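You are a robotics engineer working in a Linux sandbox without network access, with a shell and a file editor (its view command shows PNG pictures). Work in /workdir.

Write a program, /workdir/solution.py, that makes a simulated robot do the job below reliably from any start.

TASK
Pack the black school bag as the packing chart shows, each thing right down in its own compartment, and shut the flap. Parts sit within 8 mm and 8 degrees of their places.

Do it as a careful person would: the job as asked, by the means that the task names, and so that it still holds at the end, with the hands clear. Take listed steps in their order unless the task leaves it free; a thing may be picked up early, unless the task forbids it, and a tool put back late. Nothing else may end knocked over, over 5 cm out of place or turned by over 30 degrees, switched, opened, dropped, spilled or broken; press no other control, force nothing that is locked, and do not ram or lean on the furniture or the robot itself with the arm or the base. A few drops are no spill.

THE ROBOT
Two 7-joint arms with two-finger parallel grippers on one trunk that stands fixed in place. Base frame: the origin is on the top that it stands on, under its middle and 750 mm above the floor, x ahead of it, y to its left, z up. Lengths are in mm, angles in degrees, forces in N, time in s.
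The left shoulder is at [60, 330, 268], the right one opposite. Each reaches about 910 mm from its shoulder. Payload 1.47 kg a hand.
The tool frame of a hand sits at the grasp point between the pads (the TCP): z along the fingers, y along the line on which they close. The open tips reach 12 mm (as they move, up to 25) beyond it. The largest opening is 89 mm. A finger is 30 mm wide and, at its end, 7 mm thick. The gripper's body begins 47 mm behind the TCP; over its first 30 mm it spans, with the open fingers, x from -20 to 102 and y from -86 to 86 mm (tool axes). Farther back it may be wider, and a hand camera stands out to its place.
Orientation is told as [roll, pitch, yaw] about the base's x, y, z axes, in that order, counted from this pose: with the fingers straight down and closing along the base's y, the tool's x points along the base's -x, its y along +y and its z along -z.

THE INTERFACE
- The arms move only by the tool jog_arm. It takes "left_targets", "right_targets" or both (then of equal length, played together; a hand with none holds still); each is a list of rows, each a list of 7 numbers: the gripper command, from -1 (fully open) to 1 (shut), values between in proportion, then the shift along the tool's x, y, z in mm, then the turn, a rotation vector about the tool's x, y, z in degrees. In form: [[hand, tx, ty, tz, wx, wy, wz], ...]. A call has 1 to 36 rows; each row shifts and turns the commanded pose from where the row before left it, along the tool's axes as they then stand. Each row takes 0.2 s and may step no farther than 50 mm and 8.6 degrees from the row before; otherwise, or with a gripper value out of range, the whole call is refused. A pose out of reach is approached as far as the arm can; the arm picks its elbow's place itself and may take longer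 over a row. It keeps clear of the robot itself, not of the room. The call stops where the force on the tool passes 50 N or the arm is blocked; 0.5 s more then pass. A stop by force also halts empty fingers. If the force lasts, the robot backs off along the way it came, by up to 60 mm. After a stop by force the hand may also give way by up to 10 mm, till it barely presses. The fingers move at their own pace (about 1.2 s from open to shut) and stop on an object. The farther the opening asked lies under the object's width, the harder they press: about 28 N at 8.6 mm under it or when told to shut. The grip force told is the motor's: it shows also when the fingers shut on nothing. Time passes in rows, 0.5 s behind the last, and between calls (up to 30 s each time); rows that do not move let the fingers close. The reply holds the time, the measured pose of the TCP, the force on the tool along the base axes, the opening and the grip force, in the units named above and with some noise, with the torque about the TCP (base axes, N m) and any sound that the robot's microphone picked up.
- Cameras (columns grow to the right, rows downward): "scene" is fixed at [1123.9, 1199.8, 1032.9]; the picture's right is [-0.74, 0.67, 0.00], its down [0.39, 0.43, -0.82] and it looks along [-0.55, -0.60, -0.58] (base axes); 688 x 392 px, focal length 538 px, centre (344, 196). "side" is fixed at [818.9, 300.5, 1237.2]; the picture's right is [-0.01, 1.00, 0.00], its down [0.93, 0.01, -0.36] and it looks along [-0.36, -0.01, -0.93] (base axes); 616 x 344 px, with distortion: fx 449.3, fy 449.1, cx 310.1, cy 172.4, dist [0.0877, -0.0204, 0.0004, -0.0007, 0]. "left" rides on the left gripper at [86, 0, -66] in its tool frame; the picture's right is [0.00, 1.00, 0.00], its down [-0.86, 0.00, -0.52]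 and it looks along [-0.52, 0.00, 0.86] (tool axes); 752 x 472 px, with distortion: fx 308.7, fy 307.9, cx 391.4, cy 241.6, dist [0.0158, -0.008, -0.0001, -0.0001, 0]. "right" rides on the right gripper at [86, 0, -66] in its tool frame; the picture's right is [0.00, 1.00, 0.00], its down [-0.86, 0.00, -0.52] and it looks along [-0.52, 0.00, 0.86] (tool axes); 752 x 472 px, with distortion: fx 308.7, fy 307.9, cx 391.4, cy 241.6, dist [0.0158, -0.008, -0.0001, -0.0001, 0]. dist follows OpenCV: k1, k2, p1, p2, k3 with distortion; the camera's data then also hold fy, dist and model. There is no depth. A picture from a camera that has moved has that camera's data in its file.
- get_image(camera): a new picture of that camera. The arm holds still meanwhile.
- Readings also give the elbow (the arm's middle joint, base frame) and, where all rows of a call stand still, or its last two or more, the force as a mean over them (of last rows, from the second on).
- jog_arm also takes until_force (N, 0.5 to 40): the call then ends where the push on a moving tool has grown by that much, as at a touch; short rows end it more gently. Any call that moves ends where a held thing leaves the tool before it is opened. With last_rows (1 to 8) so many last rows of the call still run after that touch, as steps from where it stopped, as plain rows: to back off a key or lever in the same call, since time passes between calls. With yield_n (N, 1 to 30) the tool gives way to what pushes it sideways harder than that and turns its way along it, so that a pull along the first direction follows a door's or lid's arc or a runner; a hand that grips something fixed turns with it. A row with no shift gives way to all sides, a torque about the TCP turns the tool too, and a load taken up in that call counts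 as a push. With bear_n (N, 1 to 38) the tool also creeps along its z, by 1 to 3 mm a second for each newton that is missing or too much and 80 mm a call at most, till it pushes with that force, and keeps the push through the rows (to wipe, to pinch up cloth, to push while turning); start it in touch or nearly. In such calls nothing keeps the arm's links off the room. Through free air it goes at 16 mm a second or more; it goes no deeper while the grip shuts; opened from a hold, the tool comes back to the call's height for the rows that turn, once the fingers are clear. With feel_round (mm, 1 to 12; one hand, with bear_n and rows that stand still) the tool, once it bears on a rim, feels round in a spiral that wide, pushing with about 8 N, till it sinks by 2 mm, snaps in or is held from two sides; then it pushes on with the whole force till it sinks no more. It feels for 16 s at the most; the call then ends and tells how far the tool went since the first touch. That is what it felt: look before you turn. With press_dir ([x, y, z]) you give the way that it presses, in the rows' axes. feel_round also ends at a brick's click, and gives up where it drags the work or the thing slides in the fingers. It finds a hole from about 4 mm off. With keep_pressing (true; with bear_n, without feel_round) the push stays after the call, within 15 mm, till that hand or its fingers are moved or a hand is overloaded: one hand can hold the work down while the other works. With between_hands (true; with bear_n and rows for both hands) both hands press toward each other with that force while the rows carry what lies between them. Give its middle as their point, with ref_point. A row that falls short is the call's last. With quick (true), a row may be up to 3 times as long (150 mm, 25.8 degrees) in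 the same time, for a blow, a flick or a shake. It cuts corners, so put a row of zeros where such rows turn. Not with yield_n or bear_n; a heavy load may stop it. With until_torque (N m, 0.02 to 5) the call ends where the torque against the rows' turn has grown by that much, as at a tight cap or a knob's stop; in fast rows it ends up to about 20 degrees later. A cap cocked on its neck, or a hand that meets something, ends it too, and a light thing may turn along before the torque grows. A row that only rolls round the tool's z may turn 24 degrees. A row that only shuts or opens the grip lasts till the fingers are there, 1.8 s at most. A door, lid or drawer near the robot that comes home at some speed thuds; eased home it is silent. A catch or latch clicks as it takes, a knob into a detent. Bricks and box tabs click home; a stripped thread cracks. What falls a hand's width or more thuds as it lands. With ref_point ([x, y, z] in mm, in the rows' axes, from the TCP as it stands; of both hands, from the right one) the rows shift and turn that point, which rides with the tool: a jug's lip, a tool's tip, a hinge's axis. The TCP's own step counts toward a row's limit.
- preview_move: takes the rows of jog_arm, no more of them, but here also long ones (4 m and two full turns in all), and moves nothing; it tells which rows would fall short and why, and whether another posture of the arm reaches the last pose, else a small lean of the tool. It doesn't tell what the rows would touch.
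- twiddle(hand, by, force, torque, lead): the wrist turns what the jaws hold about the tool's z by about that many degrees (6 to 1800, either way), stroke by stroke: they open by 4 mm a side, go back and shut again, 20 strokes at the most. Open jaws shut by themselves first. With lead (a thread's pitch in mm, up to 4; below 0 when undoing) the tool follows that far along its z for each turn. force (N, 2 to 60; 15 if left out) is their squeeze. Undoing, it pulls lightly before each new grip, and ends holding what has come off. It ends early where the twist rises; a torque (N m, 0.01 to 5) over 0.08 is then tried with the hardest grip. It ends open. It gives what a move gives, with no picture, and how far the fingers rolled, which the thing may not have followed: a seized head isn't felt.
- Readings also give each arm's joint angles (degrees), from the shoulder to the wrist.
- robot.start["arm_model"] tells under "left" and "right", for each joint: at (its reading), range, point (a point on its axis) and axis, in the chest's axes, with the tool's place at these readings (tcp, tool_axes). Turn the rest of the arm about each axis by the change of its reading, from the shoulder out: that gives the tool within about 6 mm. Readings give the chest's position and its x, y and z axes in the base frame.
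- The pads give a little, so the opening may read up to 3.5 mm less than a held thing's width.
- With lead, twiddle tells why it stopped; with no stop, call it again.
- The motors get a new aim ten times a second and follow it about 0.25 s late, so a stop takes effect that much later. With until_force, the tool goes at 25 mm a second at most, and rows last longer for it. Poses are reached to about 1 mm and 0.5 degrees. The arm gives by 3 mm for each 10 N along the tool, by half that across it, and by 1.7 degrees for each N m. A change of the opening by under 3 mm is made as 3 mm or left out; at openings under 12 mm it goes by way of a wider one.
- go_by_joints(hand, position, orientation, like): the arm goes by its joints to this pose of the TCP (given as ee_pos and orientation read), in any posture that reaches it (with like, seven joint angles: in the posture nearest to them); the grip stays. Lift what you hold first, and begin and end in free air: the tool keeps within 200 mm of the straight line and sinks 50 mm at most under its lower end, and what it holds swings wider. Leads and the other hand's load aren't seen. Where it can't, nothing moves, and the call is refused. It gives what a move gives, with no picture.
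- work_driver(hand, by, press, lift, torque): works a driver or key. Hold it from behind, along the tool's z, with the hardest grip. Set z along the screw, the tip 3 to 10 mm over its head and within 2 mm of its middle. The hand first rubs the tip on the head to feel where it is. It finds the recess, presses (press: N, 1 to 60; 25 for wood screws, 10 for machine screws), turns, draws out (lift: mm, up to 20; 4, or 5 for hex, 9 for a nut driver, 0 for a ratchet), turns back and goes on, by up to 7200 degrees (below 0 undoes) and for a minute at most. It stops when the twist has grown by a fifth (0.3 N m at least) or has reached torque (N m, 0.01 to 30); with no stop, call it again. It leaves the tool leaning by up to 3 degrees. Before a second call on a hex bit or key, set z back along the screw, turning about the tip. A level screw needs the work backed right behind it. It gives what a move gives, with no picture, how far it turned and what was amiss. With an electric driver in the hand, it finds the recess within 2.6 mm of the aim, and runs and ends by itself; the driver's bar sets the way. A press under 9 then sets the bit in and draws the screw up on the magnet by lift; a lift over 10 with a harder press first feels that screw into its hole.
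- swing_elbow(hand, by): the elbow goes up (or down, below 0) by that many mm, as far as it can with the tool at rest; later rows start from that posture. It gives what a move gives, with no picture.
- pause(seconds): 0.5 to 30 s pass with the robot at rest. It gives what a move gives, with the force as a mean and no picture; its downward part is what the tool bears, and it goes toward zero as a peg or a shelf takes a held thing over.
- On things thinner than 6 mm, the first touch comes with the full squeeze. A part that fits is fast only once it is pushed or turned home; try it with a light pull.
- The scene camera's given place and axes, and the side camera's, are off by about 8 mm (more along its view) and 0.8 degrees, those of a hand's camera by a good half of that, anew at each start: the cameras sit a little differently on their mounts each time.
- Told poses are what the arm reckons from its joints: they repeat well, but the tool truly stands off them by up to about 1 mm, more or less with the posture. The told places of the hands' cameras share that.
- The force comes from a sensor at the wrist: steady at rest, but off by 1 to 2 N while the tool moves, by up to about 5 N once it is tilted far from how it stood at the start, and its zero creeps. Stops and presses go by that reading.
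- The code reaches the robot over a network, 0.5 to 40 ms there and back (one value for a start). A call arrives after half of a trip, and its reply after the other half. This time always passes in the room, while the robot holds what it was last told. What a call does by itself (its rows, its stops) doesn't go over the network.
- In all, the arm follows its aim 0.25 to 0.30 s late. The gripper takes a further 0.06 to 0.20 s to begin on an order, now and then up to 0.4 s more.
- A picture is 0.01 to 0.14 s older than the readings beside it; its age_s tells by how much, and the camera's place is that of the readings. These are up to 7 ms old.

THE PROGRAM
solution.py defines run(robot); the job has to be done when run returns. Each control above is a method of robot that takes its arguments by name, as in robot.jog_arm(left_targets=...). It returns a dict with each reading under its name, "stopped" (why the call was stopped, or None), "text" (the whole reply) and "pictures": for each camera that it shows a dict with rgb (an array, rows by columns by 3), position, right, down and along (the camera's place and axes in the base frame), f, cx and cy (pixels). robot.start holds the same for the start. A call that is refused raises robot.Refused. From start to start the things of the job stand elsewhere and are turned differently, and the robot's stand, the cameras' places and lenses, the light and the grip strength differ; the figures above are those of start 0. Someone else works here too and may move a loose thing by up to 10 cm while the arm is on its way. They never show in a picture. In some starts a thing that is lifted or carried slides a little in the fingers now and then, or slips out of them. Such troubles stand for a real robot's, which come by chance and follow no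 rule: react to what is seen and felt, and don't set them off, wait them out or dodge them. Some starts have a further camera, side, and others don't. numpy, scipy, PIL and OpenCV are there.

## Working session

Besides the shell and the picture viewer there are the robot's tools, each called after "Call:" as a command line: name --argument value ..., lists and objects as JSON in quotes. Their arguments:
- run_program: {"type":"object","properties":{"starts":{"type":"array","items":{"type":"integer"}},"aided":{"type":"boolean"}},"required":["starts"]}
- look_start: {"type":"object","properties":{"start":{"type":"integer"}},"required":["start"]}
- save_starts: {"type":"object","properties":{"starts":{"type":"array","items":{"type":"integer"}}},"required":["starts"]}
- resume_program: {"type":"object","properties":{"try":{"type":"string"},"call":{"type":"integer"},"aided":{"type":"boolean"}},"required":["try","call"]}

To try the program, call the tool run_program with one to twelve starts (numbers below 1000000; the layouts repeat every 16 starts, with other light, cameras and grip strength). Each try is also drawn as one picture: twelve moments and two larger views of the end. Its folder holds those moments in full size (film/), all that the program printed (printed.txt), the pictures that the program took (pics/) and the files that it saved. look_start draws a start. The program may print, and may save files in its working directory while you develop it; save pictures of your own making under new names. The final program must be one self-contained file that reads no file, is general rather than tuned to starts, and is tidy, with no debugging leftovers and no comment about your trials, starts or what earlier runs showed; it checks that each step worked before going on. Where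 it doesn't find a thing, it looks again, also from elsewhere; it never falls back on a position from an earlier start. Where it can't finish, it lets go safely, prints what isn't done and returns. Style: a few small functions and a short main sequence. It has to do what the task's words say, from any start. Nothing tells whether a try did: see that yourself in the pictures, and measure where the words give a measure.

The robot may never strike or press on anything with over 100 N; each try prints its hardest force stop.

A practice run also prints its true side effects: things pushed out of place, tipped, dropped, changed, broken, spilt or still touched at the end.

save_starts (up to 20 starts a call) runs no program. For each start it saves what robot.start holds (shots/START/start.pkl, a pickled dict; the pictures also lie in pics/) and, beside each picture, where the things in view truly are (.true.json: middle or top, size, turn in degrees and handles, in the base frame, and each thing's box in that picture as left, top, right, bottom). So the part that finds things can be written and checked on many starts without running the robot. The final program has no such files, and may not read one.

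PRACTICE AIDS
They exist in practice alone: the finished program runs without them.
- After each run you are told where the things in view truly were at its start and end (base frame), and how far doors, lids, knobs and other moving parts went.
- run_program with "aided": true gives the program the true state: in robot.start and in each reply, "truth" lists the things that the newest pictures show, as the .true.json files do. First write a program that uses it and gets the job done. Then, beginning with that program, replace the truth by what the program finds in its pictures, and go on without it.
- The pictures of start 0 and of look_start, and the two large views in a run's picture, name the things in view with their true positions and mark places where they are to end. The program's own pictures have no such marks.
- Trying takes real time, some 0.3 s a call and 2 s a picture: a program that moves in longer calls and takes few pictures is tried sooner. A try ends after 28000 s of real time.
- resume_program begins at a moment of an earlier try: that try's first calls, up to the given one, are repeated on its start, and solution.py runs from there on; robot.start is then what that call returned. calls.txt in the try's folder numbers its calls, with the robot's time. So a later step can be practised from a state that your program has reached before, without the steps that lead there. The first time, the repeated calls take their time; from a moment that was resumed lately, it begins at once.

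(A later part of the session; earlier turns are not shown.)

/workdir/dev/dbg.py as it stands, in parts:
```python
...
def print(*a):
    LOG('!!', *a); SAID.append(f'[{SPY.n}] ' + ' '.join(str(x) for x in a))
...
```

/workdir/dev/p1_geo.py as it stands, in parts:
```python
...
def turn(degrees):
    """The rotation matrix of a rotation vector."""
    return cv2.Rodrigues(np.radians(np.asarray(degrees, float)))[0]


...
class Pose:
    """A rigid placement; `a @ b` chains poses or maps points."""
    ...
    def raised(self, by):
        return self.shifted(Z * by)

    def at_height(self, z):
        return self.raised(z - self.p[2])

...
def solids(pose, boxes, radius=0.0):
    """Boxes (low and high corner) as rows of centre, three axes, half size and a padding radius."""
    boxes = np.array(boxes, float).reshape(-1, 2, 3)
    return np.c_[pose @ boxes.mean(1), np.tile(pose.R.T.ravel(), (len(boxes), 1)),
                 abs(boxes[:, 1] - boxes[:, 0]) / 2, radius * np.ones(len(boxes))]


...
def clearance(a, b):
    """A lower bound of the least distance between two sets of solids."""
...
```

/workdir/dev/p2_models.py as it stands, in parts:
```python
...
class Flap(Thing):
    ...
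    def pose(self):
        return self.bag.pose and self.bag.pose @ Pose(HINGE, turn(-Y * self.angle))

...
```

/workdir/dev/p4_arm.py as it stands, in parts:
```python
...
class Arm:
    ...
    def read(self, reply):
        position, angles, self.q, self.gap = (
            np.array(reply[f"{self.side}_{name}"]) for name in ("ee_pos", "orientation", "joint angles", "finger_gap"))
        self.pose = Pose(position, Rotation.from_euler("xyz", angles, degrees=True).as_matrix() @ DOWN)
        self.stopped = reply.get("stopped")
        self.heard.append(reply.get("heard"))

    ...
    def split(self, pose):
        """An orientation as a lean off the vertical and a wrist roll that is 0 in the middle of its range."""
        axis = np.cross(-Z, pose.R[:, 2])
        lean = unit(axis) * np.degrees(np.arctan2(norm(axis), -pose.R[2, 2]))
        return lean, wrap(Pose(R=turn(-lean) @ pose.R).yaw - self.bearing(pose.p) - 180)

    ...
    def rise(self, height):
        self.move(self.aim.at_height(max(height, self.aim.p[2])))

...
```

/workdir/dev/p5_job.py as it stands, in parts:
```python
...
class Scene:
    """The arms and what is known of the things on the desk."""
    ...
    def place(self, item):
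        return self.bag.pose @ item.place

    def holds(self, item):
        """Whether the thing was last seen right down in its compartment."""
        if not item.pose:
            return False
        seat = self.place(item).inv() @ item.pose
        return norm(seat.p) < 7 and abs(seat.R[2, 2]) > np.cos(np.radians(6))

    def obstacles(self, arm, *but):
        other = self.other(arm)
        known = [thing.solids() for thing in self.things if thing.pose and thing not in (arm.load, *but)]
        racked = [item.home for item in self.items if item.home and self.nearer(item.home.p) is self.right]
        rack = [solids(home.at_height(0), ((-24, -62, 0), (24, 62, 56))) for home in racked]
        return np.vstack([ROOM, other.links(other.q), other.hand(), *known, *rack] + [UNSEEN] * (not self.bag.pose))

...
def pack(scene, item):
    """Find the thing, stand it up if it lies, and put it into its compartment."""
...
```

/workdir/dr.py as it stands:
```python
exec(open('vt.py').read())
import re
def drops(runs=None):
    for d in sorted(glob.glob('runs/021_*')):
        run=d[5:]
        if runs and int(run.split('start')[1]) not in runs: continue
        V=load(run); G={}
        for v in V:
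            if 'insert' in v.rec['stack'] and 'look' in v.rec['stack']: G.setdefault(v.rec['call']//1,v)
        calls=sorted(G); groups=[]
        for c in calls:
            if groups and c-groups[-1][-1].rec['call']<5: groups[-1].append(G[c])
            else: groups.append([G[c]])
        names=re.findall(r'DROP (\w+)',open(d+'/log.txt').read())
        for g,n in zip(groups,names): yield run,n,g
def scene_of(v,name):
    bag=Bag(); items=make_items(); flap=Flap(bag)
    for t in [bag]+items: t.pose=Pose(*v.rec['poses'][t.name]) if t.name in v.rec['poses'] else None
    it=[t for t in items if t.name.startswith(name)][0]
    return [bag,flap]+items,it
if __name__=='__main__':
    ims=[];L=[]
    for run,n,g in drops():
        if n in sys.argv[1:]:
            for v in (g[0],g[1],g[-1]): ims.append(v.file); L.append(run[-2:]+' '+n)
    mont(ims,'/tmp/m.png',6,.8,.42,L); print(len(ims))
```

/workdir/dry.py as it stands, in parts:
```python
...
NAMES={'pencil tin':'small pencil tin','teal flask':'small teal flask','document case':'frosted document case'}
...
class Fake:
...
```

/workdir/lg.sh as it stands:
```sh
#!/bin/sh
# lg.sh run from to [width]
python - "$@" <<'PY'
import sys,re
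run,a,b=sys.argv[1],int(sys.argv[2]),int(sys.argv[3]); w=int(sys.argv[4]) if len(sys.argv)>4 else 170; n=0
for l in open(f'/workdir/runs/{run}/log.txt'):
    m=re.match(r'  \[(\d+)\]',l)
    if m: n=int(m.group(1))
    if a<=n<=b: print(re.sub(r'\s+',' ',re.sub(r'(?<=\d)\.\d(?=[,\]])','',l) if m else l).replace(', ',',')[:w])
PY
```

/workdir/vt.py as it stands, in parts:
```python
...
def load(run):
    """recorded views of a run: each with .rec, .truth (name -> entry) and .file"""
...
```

Call:
run_program --starts '[64,65,67,70,71,72]' --aided true

```text
start 64: the program ran to its end; ended at 606 s after 348 calls; force stops 0; side effects: none; picture: runs/024_start64/film.png
truly, at the start (base frame, mm): school bag middle [340.0, 228.0, 87.0], turned 89.0 degrees; frosted document case middle [277.0, -102.0, 89.0], turned 91.0 degrees; white magazine middle [325.0, -101.0, 86.0], turned 91.0 degrees; beige reading book middle [373.0, -100.0, 83.0], turned 91.0 degrees; green exercise book middle [421.0, -99.0, 80.0], turned 91.0 degrees; red dictionary middle [336.0, 499.0, 54.0], turned 91.0 degrees; small pencil tin middle [469.0, -98.0, 88.0], turned 91.0 degrees; small teal flask middle [270.0, 571.0, 82.0], turned 91.0 degrees; flowered pencil case middle [416.0, 509.0, 20.0], turned -179.0 degrees; school bag flap middle [202.0, 229.0, 240.0], turned to 150.0 degrees (shut 0.0, open 150.0); school things tray middle [351.0, 514.0, 6.0], turned 91.0 degrees; book rack middle [373.0, -100.0, 28.0], turned 91.0 degrees
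truly, at the end (base frame, mm): school bag middle [340.0, 228.0, 87.0], turned 89.0 degrees; frosted document case middle [296.0, 196.0, 87.0], turned 89.0 degrees; white magazine middle [319.0, 195.0, 84.0], turned 89.0 degrees; beige reading book middle [341.0, 196.0, 81.0], turned 89.0 degrees; green exercise book middle [362.0, 195.0, 78.0], turned 89.0 degrees; red dictionary middle [395.0, 150.0, 90.0], turned 89.0 degrees; small pencil tin middle [397.0, 268.0, 86.0], turned 89.0 degrees; small teal flask middle [314.0, 348.0, 84.0], turned 141.0 degrees; flowered pencil case middle [371.0, 348.0, 85.0], turned 89.0 degrees; school bag flap middle [380.0, 227.0, 162.0], turned to -0.0 degrees (shut 0.0, open 150.0); book rack middle [373.0, -100.0, 28.0], turned 91.0 degrees; school things tray middle [351.0, 514.0, 6.0], turned 91.0 degrees
truly, parts that move: school bag flap turns from 0 (shut) to 150 (open) degrees: 150 at the start, -0 to 150 on the way, -0 at the end
[156] DROP pencil 2 4 | [159] pack: the pencil tin is not in the fingers | [270] DROP white  2 4 | [273] pack: the white magazine is not in the fingers | [348] Done. cpu 118

start 65: the program ran to its end; ended at 574 s after 347 calls; force stops 0; side effects: none; picture: runs/024_start65/film.png
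truly, at the start (base frame, mm): school bag middle [329.0, 214.0, 87.0], turned 88.0 degrees; frosted document case middle [276.0, -94.0, 89.0], turned 78.0 degrees; white magazine middle [323.0, -104.0, 86.0], turned 78.0 degrees; beige reading book middle [369.0, -114.0, 83.0], turned 78.0 degrees; green exercise book middle [416.0, -124.0, 80.0], turned 78.0 degrees; red dictionary middle [361.0, 490.0, 54.0], turned 93.0 degrees; small pencil tin middle [463.0, -134.0, 88.0], turned 78.0 degrees; small teal flask middle [292.0, 559.0, 82.0], turned 93.0 degrees; flowered pencil case middle [441.0, 503.0, 20.0], turned -177.0 degrees; school bag flap middle [191.0, 219.0, 240.0], turned to 150.0 degrees (shut 0.0, open 150.0); school things tray middle [375.0, 506.0, 6.0], turned 93.0 degrees; book rack middle [369.0, -114.0, 28.0], turned 78.0 degrees
truly, at the end (base frame, mm): school bag middle [329.0, 214.0, 87.0], turned 88.0 degrees; frosted document case middle [284.0, 183.0, 87.0], turned 88.0 degrees; white magazine middle [306.0, 182.0, 84.0], turned 88.0 degrees; beige reading book middle [328.0, 182.0, 81.0], turned 88.0 degrees; green exercise book middle [352.0, 182.0, 78.0], turned 88.0 degrees; red dictionary middle [382.0, 135.0, 90.0], turned 88.0 degrees; small pencil tin middle [389.0, 252.0, 86.0], turned 88.0 degrees; small teal flask middle [310.0, 334.0, 84.0], turned 167.0 degrees; flowered pencil case middle [365.0, 334.0, 85.0], turned 87.0 degrees; school bag flap middle [370.0, 213.0, 162.0], turned to -0.0 degrees (shut 0.0, open 150.0); book rack middle [369.0, -114.0, 28.0], turned 78.0 degrees; school things tray middle [375.0, 506.0, 6.0], turned 93.0 degrees
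truly, parts that move: school bag flap turns from 0 (shut) to 150 (open) degrees: 150 at the start, -0 to 150 on the way, -0 at the end
[45] DROP teal f 3 4 | [48] pack: the teal flask is not in the fingers | [211] DROP green  6 4 | [214] pack: the green exercise book is not in the fingers | [347] Done. cpu 102

start 67: the program ran to its end; ended at 703 s after 381 calls; force stops 0; side effects: none; picture: runs/024_start67/film.png
truly, at the start (base frame, mm): school bag middle [349.0, 210.0, 87.0], turned 85.0 degrees; frosted document case middle [284.0, -143.0, 89.0], turned 99.0 degrees; white magazine middle [331.0, -136.0, 86.0], turned 99.0 degrees; beige reading book middle [379.0, -128.0, 83.0], turned 99.0 degrees; green exercise book middle [426.0, -121.0, 80.0], turned 99.0 degrees; red dictionary middle [338.0, 507.0, 54.0], turned 97.0 degrees; small pencil tin middle [473.0, -113.0, 88.0], turned 99.0 degrees; small teal flask middle [265.0, 572.0, 82.0], turned 97.0 degrees; flowered pencil case middle [417.0, 525.0, 20.0], turned -173.0 degrees; school bag flap middle [211.0, 222.0, 240.0], turned to 150.0 degrees (shut 0.0, open 150.0); school things tray middle [351.0, 524.0, 6.0], turned 97.0 degrees; book rack middle [379.0, -128.0, 28.0], turned 99.0 degrees
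truly, at the end (base frame, mm): school bag middle [349.0, 210.0, 87.0], turned 85.0 degrees; frosted document case middle [301.0, 181.0, 87.0], turned 84.0 degrees; white magazine middle [325.0, 179.0, 84.0], turned 85.0 degrees; beige reading book middle [347.0, 176.0, 81.0], turned 85.0 degrees; green exercise book middle [370.0, 176.0, 78.0], turned 85.0 degrees; red dictionary middle [278.0, 495.0, 24.0], turned 94.0 degrees; small pencil tin middle [410.0, 248.0, 86.0], turned 85.0 degrees; small teal flask middle [333.0, 334.0, 84.0], turned 167.0 degrees; flowered pencil case middle [390.0, 327.0, 85.0], turned 84.0 degrees; school things tray middle [351.0, 524.0, 6.0], turned 97.0 degrees; school bag flap middle [211.0, 222.0, 240.0], turned to 150.0 degrees (shut 0.0, open 150.0); packing chart middle [51.0, 638.0, 133.0], turned 83.0 degrees; book rack middle [379.0, -128.0, 28.0], turned 99.0 degrees
truly, parts that move: school bag flap turns from 0 (shut) to 150 (open) degrees: 150 at the start, 150 to 150 on the way, 150 at the end
[74] DROP red di 4 4 | [77] pack: the red dictionary is not in the fingers | [91] pack: the red dictionary lies where it cannot be gripped | [107] pack: the red dictionary lies where it cannot be gripped | [204] DROP green  4 4 | [207] pack: the green exercise book is not in the fingers | [349] pack: the red dictionary lies where it cannot be gripped | [365] pack: the red dictionary lies where it cannot be gripped | [381] pack: the red dictionary lies where it cannot be gripped | [381] Not done: the flap is open, and not packed are: red dictionary cpu 190

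start 70: the program ran to its end; ended at 714 s after 388 calls; force stops 0; side effects: none; picture: runs/024_start70/film.png
truly, at the start (base frame, mm): school bag middle [329.0, 211.0, 87.0], turned 89.0 degrees; frosted document case middle [282.0, -138.0, 89.0], turned 96.0 degrees; white magazine middle [330.0, -133.0, 86.0], turned 96.0 degrees; beige reading book middle [378.0, -128.0, 83.0], turned 96.0 degrees; green exercise book middle [426.0, -123.0, 80.0], turned 96.0 degrees; red dictionary middle [344.0, 498.0, 54.0], turned 98.0 degrees; small pencil tin middle [473.0, -118.0, 88.0], turned 96.0 degrees; small teal flask middle [269.0, 561.0, 82.0], turned 98.0 degrees; flowered pencil case middle [422.0, 519.0, 20.0], turned -172.0 degrees; school bag flap middle [191.0, 213.0, 240.0], turned to 150.0 degrees (shut 0.0, open 150.0); school things tray middle [357.0, 515.0, 6.0], turned 98.0 degrees; book rack middle [378.0, -128.0, 28.0], turned 96.0 degrees
truly, at the end (base frame, mm): school bag middle [329.0, 211.0, 87.0], turned 89.0 degrees; frosted document case middle [285.0, 177.0, 87.0], turned 89.0 degrees; white magazine middle [307.0, 178.0, 84.0], turned 89.0 degrees; beige reading book middle [328.0, 176.0, 81.0], turned 89.0 degrees; green exercise book middle [351.0, 176.0, 78.0], turned 89.0 degrees; red dictionary middle [383.0, 132.0, 90.0], turned 89.0 degrees; small pencil tin middle [388.0, 252.0, 86.0], turned 89.0 degrees; small teal flask middle [157.0, 767.0, 27.0], turned -24.0 degrees; flowered pencil case middle [362.0, 328.0, 85.0], turned 90.0 degrees; packing chart middle [13.0, 635.0, 133.0], turned 102.0 degrees; school bag flap middle [191.0, 213.0, 240.0], turned to 150.0 degrees (shut 0.0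, open 150.0); school things tray middle [357.0, 515.0, 6.0], turned 98.0 degrees; blue plug middle [386.0, 953.0, 6.0], turned -90.0 degrees; yellow plug middle [428.0, 983.0, 6.0], turned -90.0 degrees; book rack middle [378.0, -128.0, 28.0], turned 96.0 degrees
truly, parts that move: school bag flap turns from 0 (shut) to 150 (open) degrees: 150 at the start, 150 to 150 on the way, 150 at the end
[45] DROP teal f 4 4 | [48] pack: the teal flask is not in the fingers | [62] pack: the left arm finds no free way | [76] pack: the left arm finds no free way | [260] DROP white  3 4 | [263] pack: the white magazine is not in the fingers | [356] pack: the left arm finds no free way | [372] pack: the left arm finds no free way | [388] pack: the left arm finds no free way | [388] Not done: the flap is open, and not packed are: teal flask cpu 178

start 71: the program ran to its end; ended at 584 s after 348 calls; force stops 0; side effects: none; picture: runs/024_start71/film.png
truly, at the start (base frame, mm): school bag middle [336.0, 214.0, 87.0], turned 89.0 degrees; frosted document case middle [276.0, -139.0, 89.0], turned 103.0 degrees; white magazine middle [323.0, -129.0, 86.0], turned 103.0 degrees; beige reading book middle [370.0, -118.0, 83.0], turned 103.0 degrees; green exercise book middle [417.0, -108.0, 80.0], turned 103.0 degrees; red dictionary middle [357.0, 490.0, 54.0], turned 94.0 degrees; small pencil tin middle [464.0, -97.0, 88.0], turned 103.0 degrees; small teal flask middle [288.0, 559.0, 82.0], turned 94.0 degrees; flowered pencil case middle [436.0, 504.0, 20.0], turned -176.0 degrees; school bag flap middle [198.0, 217.0, 240.0], turned to 150.0 degrees (shut 0.0, open 150.0); book rack middle [370.0, -118.0, 28.0], turned 103.0 degrees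; school things tray middle [371.0, 506.0, 6.0], turned 94.0 degrees
truly, at the end (base frame, mm): school bag middle [336.0, 214.0, 87.0], turned 89.0 degrees; frosted document case middle [291.0, 182.0, 87.0], turned 89.0 degrees; white magazine middle [312.0, 182.0, 84.0], turned 89.0 degrees; beige reading book middle [337.0, 181.0, 81.0], turned 89.0 degrees; green exercise book middle [357.0, 182.0, 78.0], turned 89.0 degrees; red dictionary middle [390.0, 137.0, 90.0], turned 89.0 degrees; small pencil tin middle [394.0, 257.0, 86.0], turned 88.0 degrees; small teal flask middle [311.0, 335.0, 84.0], turned 135.0 degrees; flowered pencil case middle [368.0, 333.0, 85.0], turned 88.0 degrees; school bag flap middle [377.0, 213.0, 162.0], turned to -0.0 degrees (shut 0.0, open 150.0); book rack middle [370.0, -118.0, 28.0], turned 103.0 degrees; school things tray middle [371.0, 506.0, 6.0], turned 94.0 degrees
truly, parts that move: school bag flap turns from 0 (shut) to 150 (open) degrees: 150 at the start, -0 to 150 on the way, -0 at the end
[156] DROP pencil 2 4 | [159] pack: the pencil tin is not in the fingers | [270] DROP white  4 4 | [273] pack: the white magazine is not in the fingers | [348] Done. cpu 110

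start 72: the program ran to its end; ended at 2236 s after 1236 calls; force stops 0; side effects: none; picture: runs/024_start72/film.png
truly, at the start (base frame, mm): school bag middle [341.0, 187.0, 87.0], turned 91.0 degrees; frosted document case middle [253.0, -129.0, 89.0], turned 81.0 degrees; white magazine middle [300.0, -137.0, 86.0], turned 81.0 degrees; beige reading book middle [347.0, -144.0, 83.0], turned 81.0 degrees; green exercise book middle [395.0, -152.0, 80.0], turned 81.0 degrees; red dictionary middle [357.0, 500.0, 54.0], turned 88.0 degrees; small pencil tin middle [442.0, -160.0, 88.0], turned 81.0 degrees; small teal flask middle [294.0, 575.0, 82.0], turned 88.0 degrees; flowered pencil case middle [437.0, 506.0, 20.0], turned 178.0 degrees; school bag flap middle [203.0, 185.0, 240.0], turned to 150.0 degrees (shut 0.0, open 150.0); book rack middle [347.0, -144.0, 28.0], turned 81.0 degrees; school things tray middle [372.0, 514.0, 6.0], turned 88.0 degrees
truly, at the end (base frame, mm): school bag middle [341.0, 187.0, 87.0], turned 91.0 degrees; frosted document case middle [297.0, 153.0, 87.0], turned 90.0 degrees; white magazine middle [321.0, 154.0, 84.0], turned 91.0 degrees; beige reading book middle [376.0, -142.0, 119.0], turned 81.0 degrees; green exercise book middle [395.0, -167.0, 80.0], turned 81.0 degrees; red dictionary middle [399.0, 110.0, 90.0], turned 91.0 degrees; small pencil tin middle [443.0, -163.0, 88.0], turned 81.0 degrees; small teal flask middle [243.0, 794.0, 27.0], turned -36.0 degrees; flowered pencil case middle [368.0, 245.0, 142.0], turned -90.0 degrees; book rack middle [348.0, -145.0, 28.0], turned 81.0 degrees; school bag flap middle [203.0, 186.0, 240.0], turned to 150.0 degrees (shut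 0.0, open 150.0); school things tray middle [372.0, 514.0, 6.0], turned 88.0 degrees
truly, parts that move: school bag flap turns from 0 (shut) to 150 (open) degrees: 150 at the start, 150 to 150 on the way, 150 at the end
 beige reading book | [1150] blocked beige reading book | [1155] blocked beige reading book | [1160] blocked beige reading book | [1167] pack: the beige reading book does not go into its compartment | [1194] blocked beige reading book | [1199] blocked beige reading book | [1204] blocked beige reading book | [1209] blocked beige reading book | [1214] blocked beige reading book | [1219] blocked beige reading book | [1224] blocked beige reading book | [1229] blocked beige reading book | [1236] pack: the beige reading book does not go into its compartment | [1236] Not done: the flap is open, and not packed are: teal flask, flowered pencil case, pencil tin, green exercise book, beige reading book cpu 721
```

```bash
cd /workdir && grep -n '!!' runs/024_start72/log.txt | head -20 | cut -c1-150; grep -n 'T flowered' runs/024_start72/log.txt | cut -c1-120 | head -30
```

```text
52:!! DROP teal f 2 4
58:!! pack: the teal flask is not in the fingers
85:!! pack: the teal flask was not found
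110:!! pack: the teal flask was not found
196:!! pack: the flowered pencil case is not in the fingers
207:!! pack: the left arm finds no free way
222:!! pack: the left arm finds no free way
342:!! pack: the pencil tin does not go into its compartment
365:!! pack: the pencil tin is not in the fingers
493:!! pack: the pencil tin does not go into its compartment
599:!! pack: the green exercise book does not go into its compartment
715:!! pack: the green exercise book does not go into its compartment
837:!! pack: the green exercise book does not go into its compartment
842:!! pack: the beige reading book lies where it cannot be gripped
853:!! pack: the beige reading book lies where it cannot be gripped
864:!! pack: the beige reading book lies where it cannot be gripped
966:!! pack: the teal flask was not found
987:!! pack: the teal flask was not found
1008:!! pack: the teal flask was not found
1021:!! pack: the left arm finds no free way
161:     T flowered pencil case -> [438.0, 505.0, 311.0] 177.0 90 
163:     T flowered pencil case -> [441.0, 550.0, 283.0] -135.0 0 
165:     T flowered pencil case -> [440.0, 550.0, 143.0] -135.0 0 
169:     T flowered pencil case -> [440.0, 550.0, 99.0] -135.0 0 
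171:     T flowered pencil case -> [440.0, 551.0, 83.0] -135.0 0 
187:     T flowered pencil case -> [439.0, 551.0, 144.0] -135.0 0 
189:     T flowered pencil case -> [371.0, 493.0, 277.0] 84.0 0 
191:     T flowered pencil case -> [367.0, 242.0, 142.0] -90.0 91 
245:     T flowered pencil case -> [367.0, 242.0, 142.0] -84.0 90 
249:     T flowered pencil case -> [367.0, 242.0, 142.0] -90.0 91 
257:     T flowered pencil case -> [367.0, 242.0, 142.0] -78.0 91 
261:     T flowered pencil case -> [367.0, 242.0, 142.0] -89.0 91 
269:     T flowered pencil case -> [367.0, 242.0, 142.0] -86.0 90 
273:     T flowered pencil case -> [367.0, 242.0, 142.0] -89.0 91 
291:     T flowered pencil case -> [367.0, 242.0, 142.0] -86.0 90 
295:     T flowered pencil case -> [367.0, 242.0, 142.0] -89.0 91 
303:     T flowered pencil case -> [367.0, 242.0, 142.0] -57.0 91 
307:     T flowered pencil case -> [367.0, 242.0, 142.0] -90.0 91 
315:     T flowered pencil case -> [367.0, 242.0, 142.0] -87.0 90 
326:     T flowered pencil case -> [367.0, 243.0, 142.0] -86.0 90 
330:     T flowered pencil case -> [367.0, 243.0, 142.0] -89.0 91 
393:     T flowered pencil case -> [367.0, 243.0, 142.0] -84.0 90 
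397:     T flowered pencil case -> [367.0, 243.0, 142.0] -89.0 91 
405:     T flowered pencil case -> [367.0, 243.0, 142.0] -86.0 90 
409:     T flowered pencil case -> [367.0, 243.0, 142.0] -89.0 91 
417:     T flowered pencil case -> [367.0, 243.0, 142.0] -84.0 90 
421:     T flowered pencil case -> [367.0, 243.0, 142.0] -89.0 91 
429:     T flowered pencil case -> [367.0, 243.0, 142.0] -85.0 90 
433:     T flowered pencil case -> [367.0, 243.0, 142.0] -89.0 91 
441:     T flowered pencil case -> [367.0, 243.0, 142.0] -85.0 90 
```

View /workdir/runs/024_start72/film.png

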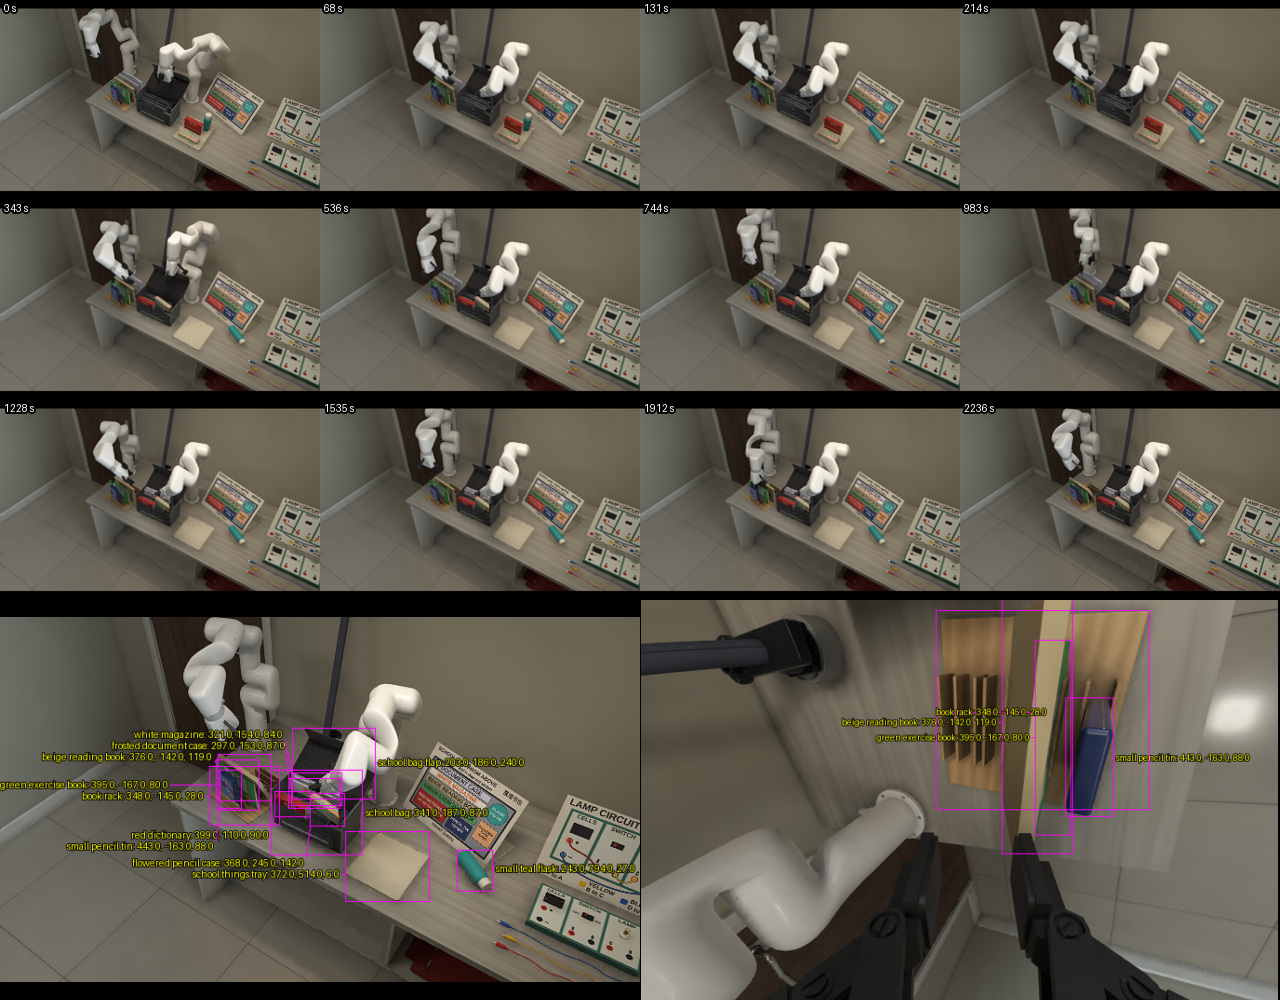

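```bash
cd /workdir && ./lg.sh 024_start72 168 222 190
```

```text
 [168] 304.6 jog_ L [450,540,146] [-0,-67,134] F[-0,-0,0] gap 54.0/27 q[-6,34,3,101,-46,100,-33] ['stopped in row 10 (left hand): the force on the tool changed by as much as was asked; the '
 [169] 305.8 jog_ L [450,540,146] [-0,-67,134] F[-0,-0,0] gap 72.0/0 q[-6,34,3,101,-46,100,-33] 
 [170] 307.1 jog_ L [449,540,206] [-0,-67,134] F[-0,-0,0] gap 72.0/0 q[-6,28,2,100,-47,105,-38] 
 [171] 308.4 jog_ L [449,539,329] [-0,-67,134] F[0,-0,0] gap 72.0/0 q[-4,20,2,92,-50,116,-49] 
 [172] 309.6 jog_ L [449,540,329] [-0,-67,134] F[-0,-0,0] gap 88.7/0 q[-4,20,2,92,-50,116,-49] 
 [173] 311.2 go_b L [448,552,340] [-0,-2,-179] F[-0,-0,-0] gap 88.7/0 q[-10,-5,-18,103,-3,83,-28] 
 [175] 313.9 go_b L [439,517,337] [0,12,-90] F[-0,-0,0] gap 88.7/0 q[-19,-15,-1,116,-12,75,73] 
recognise flowered pencil case True 0.74 [440. 551.1 81.9] [ 0.1 0. 133.9] ['174:0.84','176:0.79'] err [-0. 0.1 -1.1] yaw -135.0 tilt 0 
 [177] 320.5 go_b L [440,550,275] [0,0,44] F[0,-0,-0] gap 88.7/0 q[44,-20,-65,116,-19,73,-150] 
 [178] 321.8 jog_ L [440,550,275] [0,0,44] F[0,-0,-0] gap 52.1/0 q[44,-20,-65,116,-19,73,-150] 
follow take flowered pencil case 0.72 [441.6 552.1 81.8] [ 0.2 0.1 134.7] ['179:0.72'] err [ 1.6 1.1 -1.2] yaw -135.0 tilt 0 
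 [180] 322.9 jog_ L [440,552,210] [0,0,44] F[-0,0,0] gap 52.1/0 q[47,-16,-73,124,-18,62,-152] 
follow take flowered pencil case 0.7 [441.5 551.9 80.5] [ 0.2 0.1 134.9] ['181:0.70'] err [ 1.5 0.9 -2.5] yaw -135.0 tilt 0 
 [182] 325.6 jog_ L [440,551,164] [0,0,44] F[0,-0,-0] gap 52.1/0 q[56,-11,-84,129,-14,53,-155] 
 [183] 326.9 jog_ L [440,551,164] [0,0,44] F[0,0,0] gap 31.9/27 q[56,-11,-84,129,-14,53,-155] 
 T flowered pencil case -> [439.0,551.0,144.0] -135.0 0 
 [184] 328.4 jog_ L [440,551,225] [0,0,44] F[0,-0,-1] gap 31.9/27 q[46,-17,-70,123,-18,65,-151] 
 T flowered pencil case -> [371.0,493.0,277.0] 84.0 0 
 [185] 336.1 jog_ L [370,491,363] [0,0,-96] F[-0,0,-1] gap 31.9/26 q[-5,-26,-17,118,-7,86,64] 
 T flowered pencil case -> [367.0,242.0,142.0] -90.0 91 
 [186] 338.3 jog_ L [370,307,363] [0,0,-89] F[0,0,0] gap 0.0/1 q[1,-32,2,124,1,88,93] ['stopped in row 7 (left hand): the held thing left the tool; the commanded pose is now the '] 
 [187] 339.8 jog_ L [370,307,363] [0,0,-89] F[0,-0,0] gap 40.1/0 q[1,-32,2,124,1,88,93] 
 [188] 341.0 jog_ L [369,307,423] [0,0,-89] F[0,-0,-0] gap 40.1/0 q[0,-29,2,112,1,97,93] 
 [189] 341.7 jog_ L [369,307,423] [0,0,-89] F[0,-0,0] gap 40.1/0 q[0,-29,2,112,1,97,93] 
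!! pack: the flowered pencil case is not in the fingers 
 [190] 343.2 jog_ L [369,307,423] [0,0,-89] F[0,0,-0] gap 88.7/0 q[0,-29,2,112,1,97,93] 
 [191] 345.7 go_b L [409,307,362] [-0,-2,-179] F[0,-0,-0] gap 88.7/0 q[4,-23,0,117,0,88,4] 
 [193] 348.5 go_b L [369,284,364] [0,12,-89] F[-0,-0,-0] gap 88.7/0 q[18,-29,0,122,-12,91,108] 
 [195] 352.0 go_b L [431,235,346] [0,-15,129] F[-0,-0,-0] gap 88.7/0 q[22,-8,-3,104,-8,96,-30] 
 [197] 353.5 go_b L [369,242,356] [0,-8,89] F[0,-0,-0] gap 88.7/0 q[22,-28,0,122,-8,89,-68] 
recognise flowered pencil case True 0.44 [360.2 215.9 140. ] [ -11.9 -120. 119.4] ['192:0.58','194:0.42','196:0.57','198:0.65'] err [ -6.8 -26.1 -2. ] yaw -90.0 tilt 91 
 [199] 366.2 jog_ L [370,242,356] [0,-8,90] F[0,-0,-0] gap 88.7/0 q[22,-28,0,122,-7,89,-68] 
 [200] 368.6 go_b L [369,216,342] [-0,-2,-179] F[-0,0,-0] gap 88.7/0 q[18,-27,1,123,1,86,19] 
 [202] 371.5 go_b L [360,181,339] [-0,12,-90] F[0,0,-0] gap 88.7/0 q[31,-23,2,120,-9,89,123] 
recognise flowered pencil case True 0.52 [360.3 216. 140.1] [ -11.8 -120. 119.2] ['192:0.58','194:0.40','196:0.58','198:0.59','201:0.58','203:0.65'] err [ -6.7 -26. -1.9] yaw -90.0 tilt 91 
!! pack: the left arm finds no free way 
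 [204] 379.5 jog_ L [360,181,339] [-0,11,-90] F[-0,-0,0] gap 88.7/0 q[31,-23,2,120,-9,89,123] 
 [205] 382.3 go_b L [400,215,362] [0,-2,179] F[0,-0,-0] gap 88.7/0 q[18,-21,0,116,1,88,18] 
 [207] 385.1 go_b L [360,193,364] [-0,12,-90] F[0,-0,-0] gap 88.7/0 q[29,-23,2,117,-9,93,121] 
 [209] 386.4 go_b L [360,193,479] [-0,11,-90] F[-0,-0,-0] gap 88.7/0 q[28,-16,4,91,-10,111,118] 
 [210] 389.3 go_b L [451,191,479] [0,-15,164] F[-0,-0,-0] gap 88.7/0 q[22,12,-4,57,2,126,4] 
 [211] 390.7 go_b L [451,191,346] [0,-15,164] F[0,0,-0] gap 88.7/0 q[22,1,-3,94,1,100,4] 
 [213] 394.4 go_b L [452,190,479] [0,-15,164] F[-0,-0,-0] gap 88.7/0 q[21,12,-3,57,2,126,4] 
 [214] 396.2 go_b L [359,151,479] [0,-8,89] F[-0,-0,-0] gap 88.7/0 q[34,-14,1,88,-7,110,-57] 
 [215] 397.5 go_b L [360,151,356] [0,-8,89] F[0,-0,-0] gap 88.7/0 q[34,-21,1,116,-6,90,-55] 
recognise flowered pencil case True 0.56 [366.6 242.9 140.1] [ -12.2 -120.4 119.1] ['206:0.84','208:0.86','212:0.70','216:0.62'] err [-0.4 0.9 -1.9] yaw -90.0 tilt 91 
 [217] 408.8 jog_ L [360,151,357] [0,-8,89] F[0,-0,0] gap 88.7/0 q[34,-21,1,116,-6,90,-55] 
 [218] 410.9 go_b L [375,242,342] [-0,-1,-179] F[-0,-0,-0] gap 88.7/0 q[13,-28,2,124,1,86,14] 
 [220] 413.7 go_b L [366,209,340] [0,11,-89] F[-0,-0,-0] gap 88.7/0 q[27,-24,2,122,-10,88,119] 
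recognise flowered pencil case True 0.67 [366.6 242.7 140. ] [ -12.1 -120.4 119. ] ['206:0.84','208:0.87','212:0.76','216:0.56','219:0.80','221:0.84'] err [-0.4 0.7 -2. ] yaw -90.0 tilt 91 
!! pack: the left arm finds no free way 
 [222] 423.4 go_b L [472,325,378] [0,-42,-131] F[-0,0,-0] gap 88.7/0 q[-13,15,-3,78,26,122,40] 
```

```bash
cd /workdir && ls /tmp/drop_*.pkl; cat tl.py | head -30; cat tu2.py; python - <<'EOF'
import pickle,glob,numpy as np
np.set_printoptions(precision=2,suppress=True)
for f in sorted(glob.glob('/tmp/drop_*.pkl')):
    d=pickle.load(open(f,'rb')); print(f,[k[:6] for k in d])
EOF
```

```text
/tmp/drop_48t.pkl
/tmp/drop_48w.pkl
/tmp/drop_49p.pkl
/tmp/drop_51d.pkl
/tmp/drop_51f.pkl
/tmp/drop_52g.pkl
/tmp/drop_52t.pkl
/tmp/drop_54b.pkl
/tmp/drop_54f.pkl
/tmp/drop_55d.pkl
/tmp/drop_55r.pkl
/tmp/drop_56b.pkl
/tmp/drop_56f.pkl
/tmp/drop_57d.pkl
/tmp/drop_57f.pkl
/tmp/drop_58f.pkl
/tmp/drop_58w.pkl
/tmp/drop_59f.pkl
/tmp/drop_59g.pkl
/tmp/drop_61d.pkl
/tmp/drop_61t.pkl
/tmp/drop_62b.pkl
/tmp/drop_62f.pkl
import json,glob,pickle,numpy as np
def truth(s):
    T={}
    for f in sorted(glob.glob(f'/workdir/shots/{s}/pics/*.true.json')):
        for t in json.load(open(f))['things']: T.setdefault(t['name'],t)
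    return T
def start(s): return pickle.load(open(f'/workdir/shots/{s}/start.pkl','rb'))
import sys; ARG=sys.argv[1:]; sys.argv=['x']
exec(open('dr.py').read().split("if __name__")[0])
ims=[];L=[]
for run,n,g in drops():
    if n not in ARG[1:] and run[-2:] not in ARG[1:]: continue
    V=[v.get() for v in g[:int(ARG[0])]]; things,it=scene_of(g[-1],n); T=g[-1].truth[NAMES.get(it.name,it.name)]
    known=it.pose=it.pose.at_height(it.size[2]/2+6); out=[]; it.handled=True
    for near in (known.p,None):
        t0=time.time(); ok=recognise(V,it,things,near)
        out.append('%d %.2f sup %.2f e%.0f tilt %.0f t%.0f'%(ok,it.merit,support(V,it,things),norm(it.pose.p-T['centre']),np.degrees(np.arccos(it.pose.R[2,2])),time.time()-t0))
    print(run[-2:],n,len(V),T['tilt'],' | '.join(out),flush=True)
    pickle.dump({t.name:(t.pose.p,t.pose.R) for t in things if t.pose},open(f'/tmp/drop_{run[-2:]}{n[0]}.pkl','wb'))
    for v in V[:2]: ims.append(draw(v,[it],things,1)); L.append(run[-2:])
mont(ims,'/tmp/m.png',6,1,.42,L)
/tmp/drop_48t.pkl ['school', 'flap', 'teal f', 'red di', 'flower', 'pencil', 'green ', 'beige ', 'white ', 'docume']
/tmp/drop_48w.pkl ['school', 'flap', 'red di', 'flower', 'pencil', 'green ', 'beige ', 'white ', 'docume']
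/tmp/drop_49p.pkl ['school', 'flap', 'teal f', 'red di', 'flower', 'pencil', 'green ', 'beige ', 'white ', 'docume']
/tmp/drop_51d.pkl ['school', 'flap', 'teal f', 'red di', 'pencil', 'green ', 'beige ', 'white ', 'docume']
/tmp/drop_51f.pkl ['school', 'flap', 'teal f', 'red di', 'flower', 'pencil', 'green ', 'beige ', 'white ', 'docume']
/tmp/drop_52g.pkl ['school', 'flap', 'red di', 'flower', 'pencil', 'green ', 'beige ', 'white ', 'docume']
/tmp/drop_52t.pkl ['school', 'flap', 'teal f', 'red di', 'flower', 'pencil', 'green ', 'beige ', 'white ', 'docume']
/tmp/drop_54b.pkl ['school', 'flap', 'teal f', 'red di', 'pencil', 'green ', 'beige ', 'white ', 'docume']
/tmp/drop_54f.pkl ['school', 'flap', 'teal f', 'red di', 'flower', 'pencil', 'green ', 'beige ', 'white ', 'docume']
/tmp/drop_55d.pkl ['school', 'flap', 'teal f', 'flower', 'pencil', 'green ', 'beige ', 'white ', 'docume']
/tmp/drop_55r.pkl ['school', 'flap', 'teal f', 'red di', 'flower', 'pencil', 'green ', 'beige ', 'white ', 'docume']
/tmp/drop_56b.pkl ['school', 'flap', 'teal f', 'red di', 'pencil', 'green ', 'beige ', 'white ', 'docume']
/tmp/drop_56f.pkl ['school', 'flap', 'teal f', 'red di', 'flower', 'pencil', 'green ', 'beige ', 'white ', 'docume']
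/tmp/drop_57d.pkl ['school', 'flap', 'teal f', 'red di', 'pencil', 'green ', 'beige ', 'white ', 'docume']
/tmp/drop_57f.pkl ['school', 'flap', 'teal f', 'red di', 'flower', 'pencil', 'green ', 'beige ', 'white ', 'docume']
/tmp/drop_58f.pkl ['school', 'flap', 'teal f', 'red di', 'flower', 'pencil', 'green ', 'beige ', 'white ', 'docume']
/tmp/drop_58w.pkl ['school', 'flap', 'teal f', 'red di', 'pencil', 'green ', 'beige ', 'white ', 'docume']
/tmp/drop_59f.pkl ['school', 'flap', 'teal f', 'red di', 'flower', 'pencil', 'green ', 'beige ', 'white ', 'docume']
/tmp/drop_59g.pkl ['school', 'flap', 'teal f', 'red di', 'pencil', 'green ', 'beige ', 'white ', 'docume']
/tmp/drop_61d.pkl ['school', 'flap', 'red di', 'flower', 'pencil', 'green ', 'beige ', 'white ', 'docume']
/tmp/drop_61t.pkl ['school', 'flap', 'teal f', 'red di', 'flower', 'pencil', 'green ', 'beige ', 'white ', 'docume']
/tmp/drop_62b.pkl ['school', 'flap', 'teal f', 'red di', 'pencil', 'green ', 'beige ', 'white ', 'docume']
/tmp/drop_62f.pkl ['school', 'flap', 'teal f', 'red di', 'flower', 'pencil', 'green ', 'beige ', 'white ', 'docume']
```

```bash
cd /workdir && cat dr.py; grep -h 'DROP' runs/021_*/log.txt | cut -c1-100; ls runs | grep 021
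```

```text
exec(open('vt.py').read())
import re
def drops(runs=None):
    for d in sorted(glob.glob('runs/021_*')):
        run=d[5:]
        if runs and int(run.split('start')[1]) not in runs: continue
        V=load(run); G={}
        for v in V:
            if 'insert' in v.rec['stack'] and 'look' in v.rec['stack']: G.setdefault(v.rec['call']//1,v)
        calls=sorted(G); groups=[]
        for c in calls:
            if groups and c-groups[-1][-1].rec['call']<5: groups[-1].append(G[c])
            else: groups.append([G[c]])
        names=re.findall(r'DROP (\w+)',open(d+'/log.txt').read())
        for g,n in zip(groups,names): yield run,n,g
def scene_of(v,name):
    bag=Bag(); items=make_items(); flap=Flap(bag)
    for t in [bag]+items: t.pose=Pose(*v.rec['poses'][t.name]) if t.name in v.rec['poses'] else None
    it=[t for t in items if t.name.startswith(name)][0]
    return [bag,flap]+items,it
if __name__=='__main__':
    ims=[];L=[]
    for run,n,g in drops():
        if n in sys.argv[1:]:
            for v in (g[0],g[1],g[-1]): ims.append(v.file); L.append(run[-2:]+' '+n)
    mont(ims,'/tmp/m.png',6,.8,.42,L); print(len(ims))
!! DROP teal f 40 [197, 555, 34] 43 100
!! DROP white  169 [284, -34, 164] 156 83
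!! DROP pencil 33 [436, -110, 134] 78 13
!! DROP flower 6 [339, 448, 36] -83 87
!! DROP docume 55 [151, -61, 9] 85 90
!! DROP teal f 53 [207, 566, 32] 79 98
!! DROP green  171 [139, -103, 8] -4 90
!! DROP flower 7 [445, 446, 27] 173 90
!! DROP beige  183 [298, 132, 192] 30 79
!! DROP red di 128 [326, 423, 25] 1 95
!! DROP docume 183 [276, -60, 122] -167 90
!! DROP flower 3 [531, 738, 16] -52 90
!! DROP beige  107 [358, -102, 136] 79 37
!! DROP flower 22 [450, 718, 16] -35 90
!! DROP docume 89 [128, -31, 9] 82 90
!! DROP flower 6 [465, 422, 26] -165 86
!! DROP white  27 [326, -86, 82] 88 20
!! DROP flower 27 [313, 531, 35] 175 87
!! DROP green  32 [425, -106, 80] 95 0
!! DROP teal f 65 [201, 531, 32] 79 98
!! DROP docume 29 [377, -115, 64] 103 90
!! DROP flower 12 [368, 440, 36] -94 87
!! DROP beige  126 [368, -77, 154] 112 63
021_start48
021_start49
021_start51
021_start52
021_start54
021_start55
021_start56
021_start57
021_start58
021_start59
021_start61
021_start62
```

```bash
cd /workdir && cat > dry2.py <<'EOF'
import sys; ARGS=sys.argv[1:]; sys.argv=['x']
exec(open('/workdir/dry.py').read().split("if __name__")[0])
import glob
VERB='v' in ARGS
def recognise(V,t,o,near=None):
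    if t.name!='school bag' and t.pose.R[2,2]>.99 and t.pose.p[2]<t.size[2]/2: t.pose=t.pose.at_height(t.size[2]/2+4)
    return True
def setup(n):
    global R
    R=Fake(n); sc=Scene(R); sc.bag.pose=R.T['school bag']
    if n in (2,5,12): sc.bag.pose=Pose((365,sc.bag.pose.p[1],0),turn(Z*sc.bag.pose.yaw))
    for it in sc.items: it.home=it.pose=R.T[NAMES.get(it.name,it.name)]
    for a in (sc.left,sc.right): a.rise(420)
    return sc
def go(label,sc,it):
    t0=time.time(); it.handled=True
    print(label,it.name[:6],it.pose.p,'tilt',round(np.degrees(np.arccos(it.pose.R[2,2]))),end=' : ')
    try: pack(sc,it); print('OK',end=' ')
    except Trouble as e: print('FAIL',e,[f.function for f in inspect.trace()[1:] if f.function!='f'][:4],end=' ')
    print('cpu',round(time.time()-t0),'worst',R.worst[0],R.notes or '',flush=True)
def real():
    for f in sorted(glob.glob('/tmp/drop_*.pkl')):
        key=f[10:13]
        if not any(key==a or key[2]==a for a in ARGS): continue
        sc=setup(int(key[:2])%16); d=pickle.load(open(f,'rb'))
        for t in [sc.bag]+sc.items: t.pose=Pose(*d[t.name]) if t.name in d else None
        it=[t for t in sc.items if t.name[0]==key[2]][0]
        sc.packed=[t for t in sc.items if t is not it and sc.holds(t)]
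        go(key,sc,it)
def synthetic(count,seed):
    rng=np.random.default_rng(seed)
    for k in range(count):
        n=int(rng.integers(16)); sc=setup(n); i=int(rng.choice([0,2,3])); it=sc.items[i]
        for t in sc.items[:i]: t.pose=sc.place(t); sc.packed.append(t)
        while True:
            rest=it.rests[int(rng.integers(1,3))]
            if 'bag' in ARGS:
                it.pose=sc.bag.pose@Pose((rng.uniform(-30,50),rng.uniform(-80,80),111),turn(Z*rng.uniform(-180,180)))@rest
                ok=clearance(it.solids(),sc.bag.solids()[:4])>0
                while ok and clearance(it.solids(),sc.obstacles(sc.left,it))<0 and it.pose.p[2]<175: it.pose=it.pose.raised(1)
            else:
                it.pose=Pose((rng.uniform(200,520),rng.uniform(380,750),0),turn(Z*rng.uniform(-180,180)))@rest
                ok=clearance(it.solids(),sc.obstacles(sc.left,it)[1:])>0
            if ok: break
        go(f'L{n}',sc,it)
if 'bag' in ARGS or 'desk' in ARGS: synthetic(int(ARGS[1]),int(ARGS[2]))
else: real()
EOF
export OMP_NUM_THREADS=1; (timeout 500 python dry2.py t f p r w g b d > /tmp/a.txt 2>&1 &  timeout 500 python dry2.py bag 14 1 > /tmp/b.txt 2>&1; wait); cut -c1-170 /tmp/a.txt /tmp/b.txt
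```

```text
48t teal f [297. 541.  84.] tilt 2 : te 36 OK cpu 3 worst 14 
48w white  [283. -34. 163.] tilt 82 : FAIL the white magazine lies where it cannot be gripped ['pack', 'pick'] cpu 4 worst 8 
49p pencil [ 436. -111.  132.] tilt 13 : pe 0 OK cpu 1 worst 16 
51d docume [151. -62.   6.] tilt 89 : FAIL the document case lies where it cannot be gripped ['pack', 'pick'] cpu 7 worst 16 
51f flower [337. 448.  34.] tilt 93 : fl 0 OK cpu 1 worst 7 
52g green  [ 139. -105.    6.] tilt 90 : FAIL the green exercise book lies where it cannot be gripped ['pack', 'pick'] cpu 5 worst 10 
52t teal f [326. 529.  84.] tilt 1 : te 36 OK cpu 2 worst 9 
54b beige  [299. 131. 190.] tilt 79 : FAIL the beige reading book lies where it cannot be gripped ['pack', 'pick'] cpu 5 worst 8 
54f flower [445. 445.  23.] tilt 89 : fl 0 OK cpu 1 worst 7 
55d docume [277. -58. 121.] tilt 90 : do 37 OK cpu 2 worst 12 
55r red di [325. 424.  23.] tilt 85 : FAIL the red dictionary lies where it cannot be gripped ['pack', 'pick'] cpu 4 worst 9 
56b beige  [ 358. -103.  135.] tilt 37 : be 20 OK cpu 1 worst 20 
56f flower [531. 729.  19.] tilt 90 : FAIL the left arm finds no free way ['pack', 'stand_up', 'enter', 'enter'] cpu 1 worst 10 
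57d docume [125. -31.  -4.] tilt 91 : FAIL the document case lies where it cannot be gripped ['pack', 'pick'] cpu 7 worst 21 [('short', 'right', array([ -19.,   42.,   51
57f flower [452. 709.  19.] tilt 90 : FAIL the left arm finds no free way ['pack', 'stand_up', 'enter', 'enter'] cpu 1 worst 7 [('short', 'right', array([ -19.,   42.,   
58f flower [464. 418.  23.] tilt 89 : fl 0 OK cpu 1 worst 9 
58w white  [324. -87.  81.] tilt 19 : FAIL the white magazine lies where it cannot be gripped ['pack', 'pick'] cpu 4 worst 17 
59f flower [313. 532.  34.] tilt 89 : FAIL the left arm finds no free way ['pack', 'stand_up', 'enter', 'enter'] cpu 0 worst 11 
59g green  [ 425. -105.   79.] tilt 0 : gr 6 OK cpu 0 worst 14 
61d docume [ 375. -117.   62.] tilt 90 : FAIL the document case lies where it cannot be gripped ['pack', 'pick'] cpu 8 worst 9 
61t teal f [205. 532.  36.] tilt 90 : te 32 OK cpu 8 worst 7 
62b beige  [370. -78. 153.] tilt 63 : FAIL the beige reading book lies where it cannot be gripped ['pack', 'pick'] cpu 5 worst 10 
62f flower [369. 440.  34.] tilt 93 : FAIL the left arm finds no free way ['pack', 'stand_up', 'enter', 'enter'] cpu 0 worst 13 
L7 flower [341. 266. 143.] tilt 90 : FAIL the left arm finds no free way ['pack', 'stand_up', 'enter', 'enter'] cpu 1 worst 20 
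L10 flower [371. 158. 132.] tilt 90 : FAIL the right arm finds no free way ['pack', 'stand_up', 'enter', 'enter'] cpu 1 worst 18 
L1 pencil [357. 220. 157.] tilt 90 : FAIL the left arm finds no free way ['pack', 'stand_up', 'enter', 'enter'] cpu 6 worst 15 
L15 pencil [400. 212. 128.] tilt 90 : FAIL the right arm finds no free way ['pack', 'stand_up', 'enter', 'enter'] cpu 8 worst 15 
L6 flower [349. 277. 132.] tilt 90 : fl 0 OK cpu 8 worst 7 
L12 pencil [393. 235. 128.] tilt 90 : FAIL the left arm finds no free way ['pack', 'stand_up', 'enter', 'enter'] cpu 1 worst 20 
L2 pencil [395. 152. 128.] tilt 90 : FAIL the right arm finds no free way ['pack', 'stand_up', 'enter', 'enter'] cpu 2 worst 22 
L3 pencil [389. 202. 157.] tilt 90 : FAIL the right arm finds no free way ['pack', 'stand_up', 'enter', 'enter'] cpu 4 worst 17 
L13 pencil [404. 159. 128.] tilt 90 : FAIL the right arm finds no free way ['pack', 'stand_up', 'enter', 'enter'] cpu 3 worst 9 
L5 pencil [397. 252. 128.] tilt 90 : FAIL the left arm finds no free way ['pack', 'stand_up', 'enter', 'enter'] cpu 1 worst 22 [('short', 'left', array([   6.,  -17.,    
L1 flower [358. 238. 132.] tilt 90 : fl 0 OK cpu 2 worst 15 
L14 pencil [399. 182. 128.] tilt 90 : FAIL the right arm finds no free way ['pack', 'stand_up', 'enter', 'enter'] cpu 4 worst 10 
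L10 pencil [389. 150. 128.] tilt 90 : FAIL the right arm finds no free way ['pack', 'stand_up', 'enter', 'enter'] cpu 2 worst 18 
L4 teal f [304. 215. 144.] tilt 90 : FAIL the left arm finds no free way ['pack', 'stand_up', 'enter', 'enter'] cpu 1 worst 9 
```

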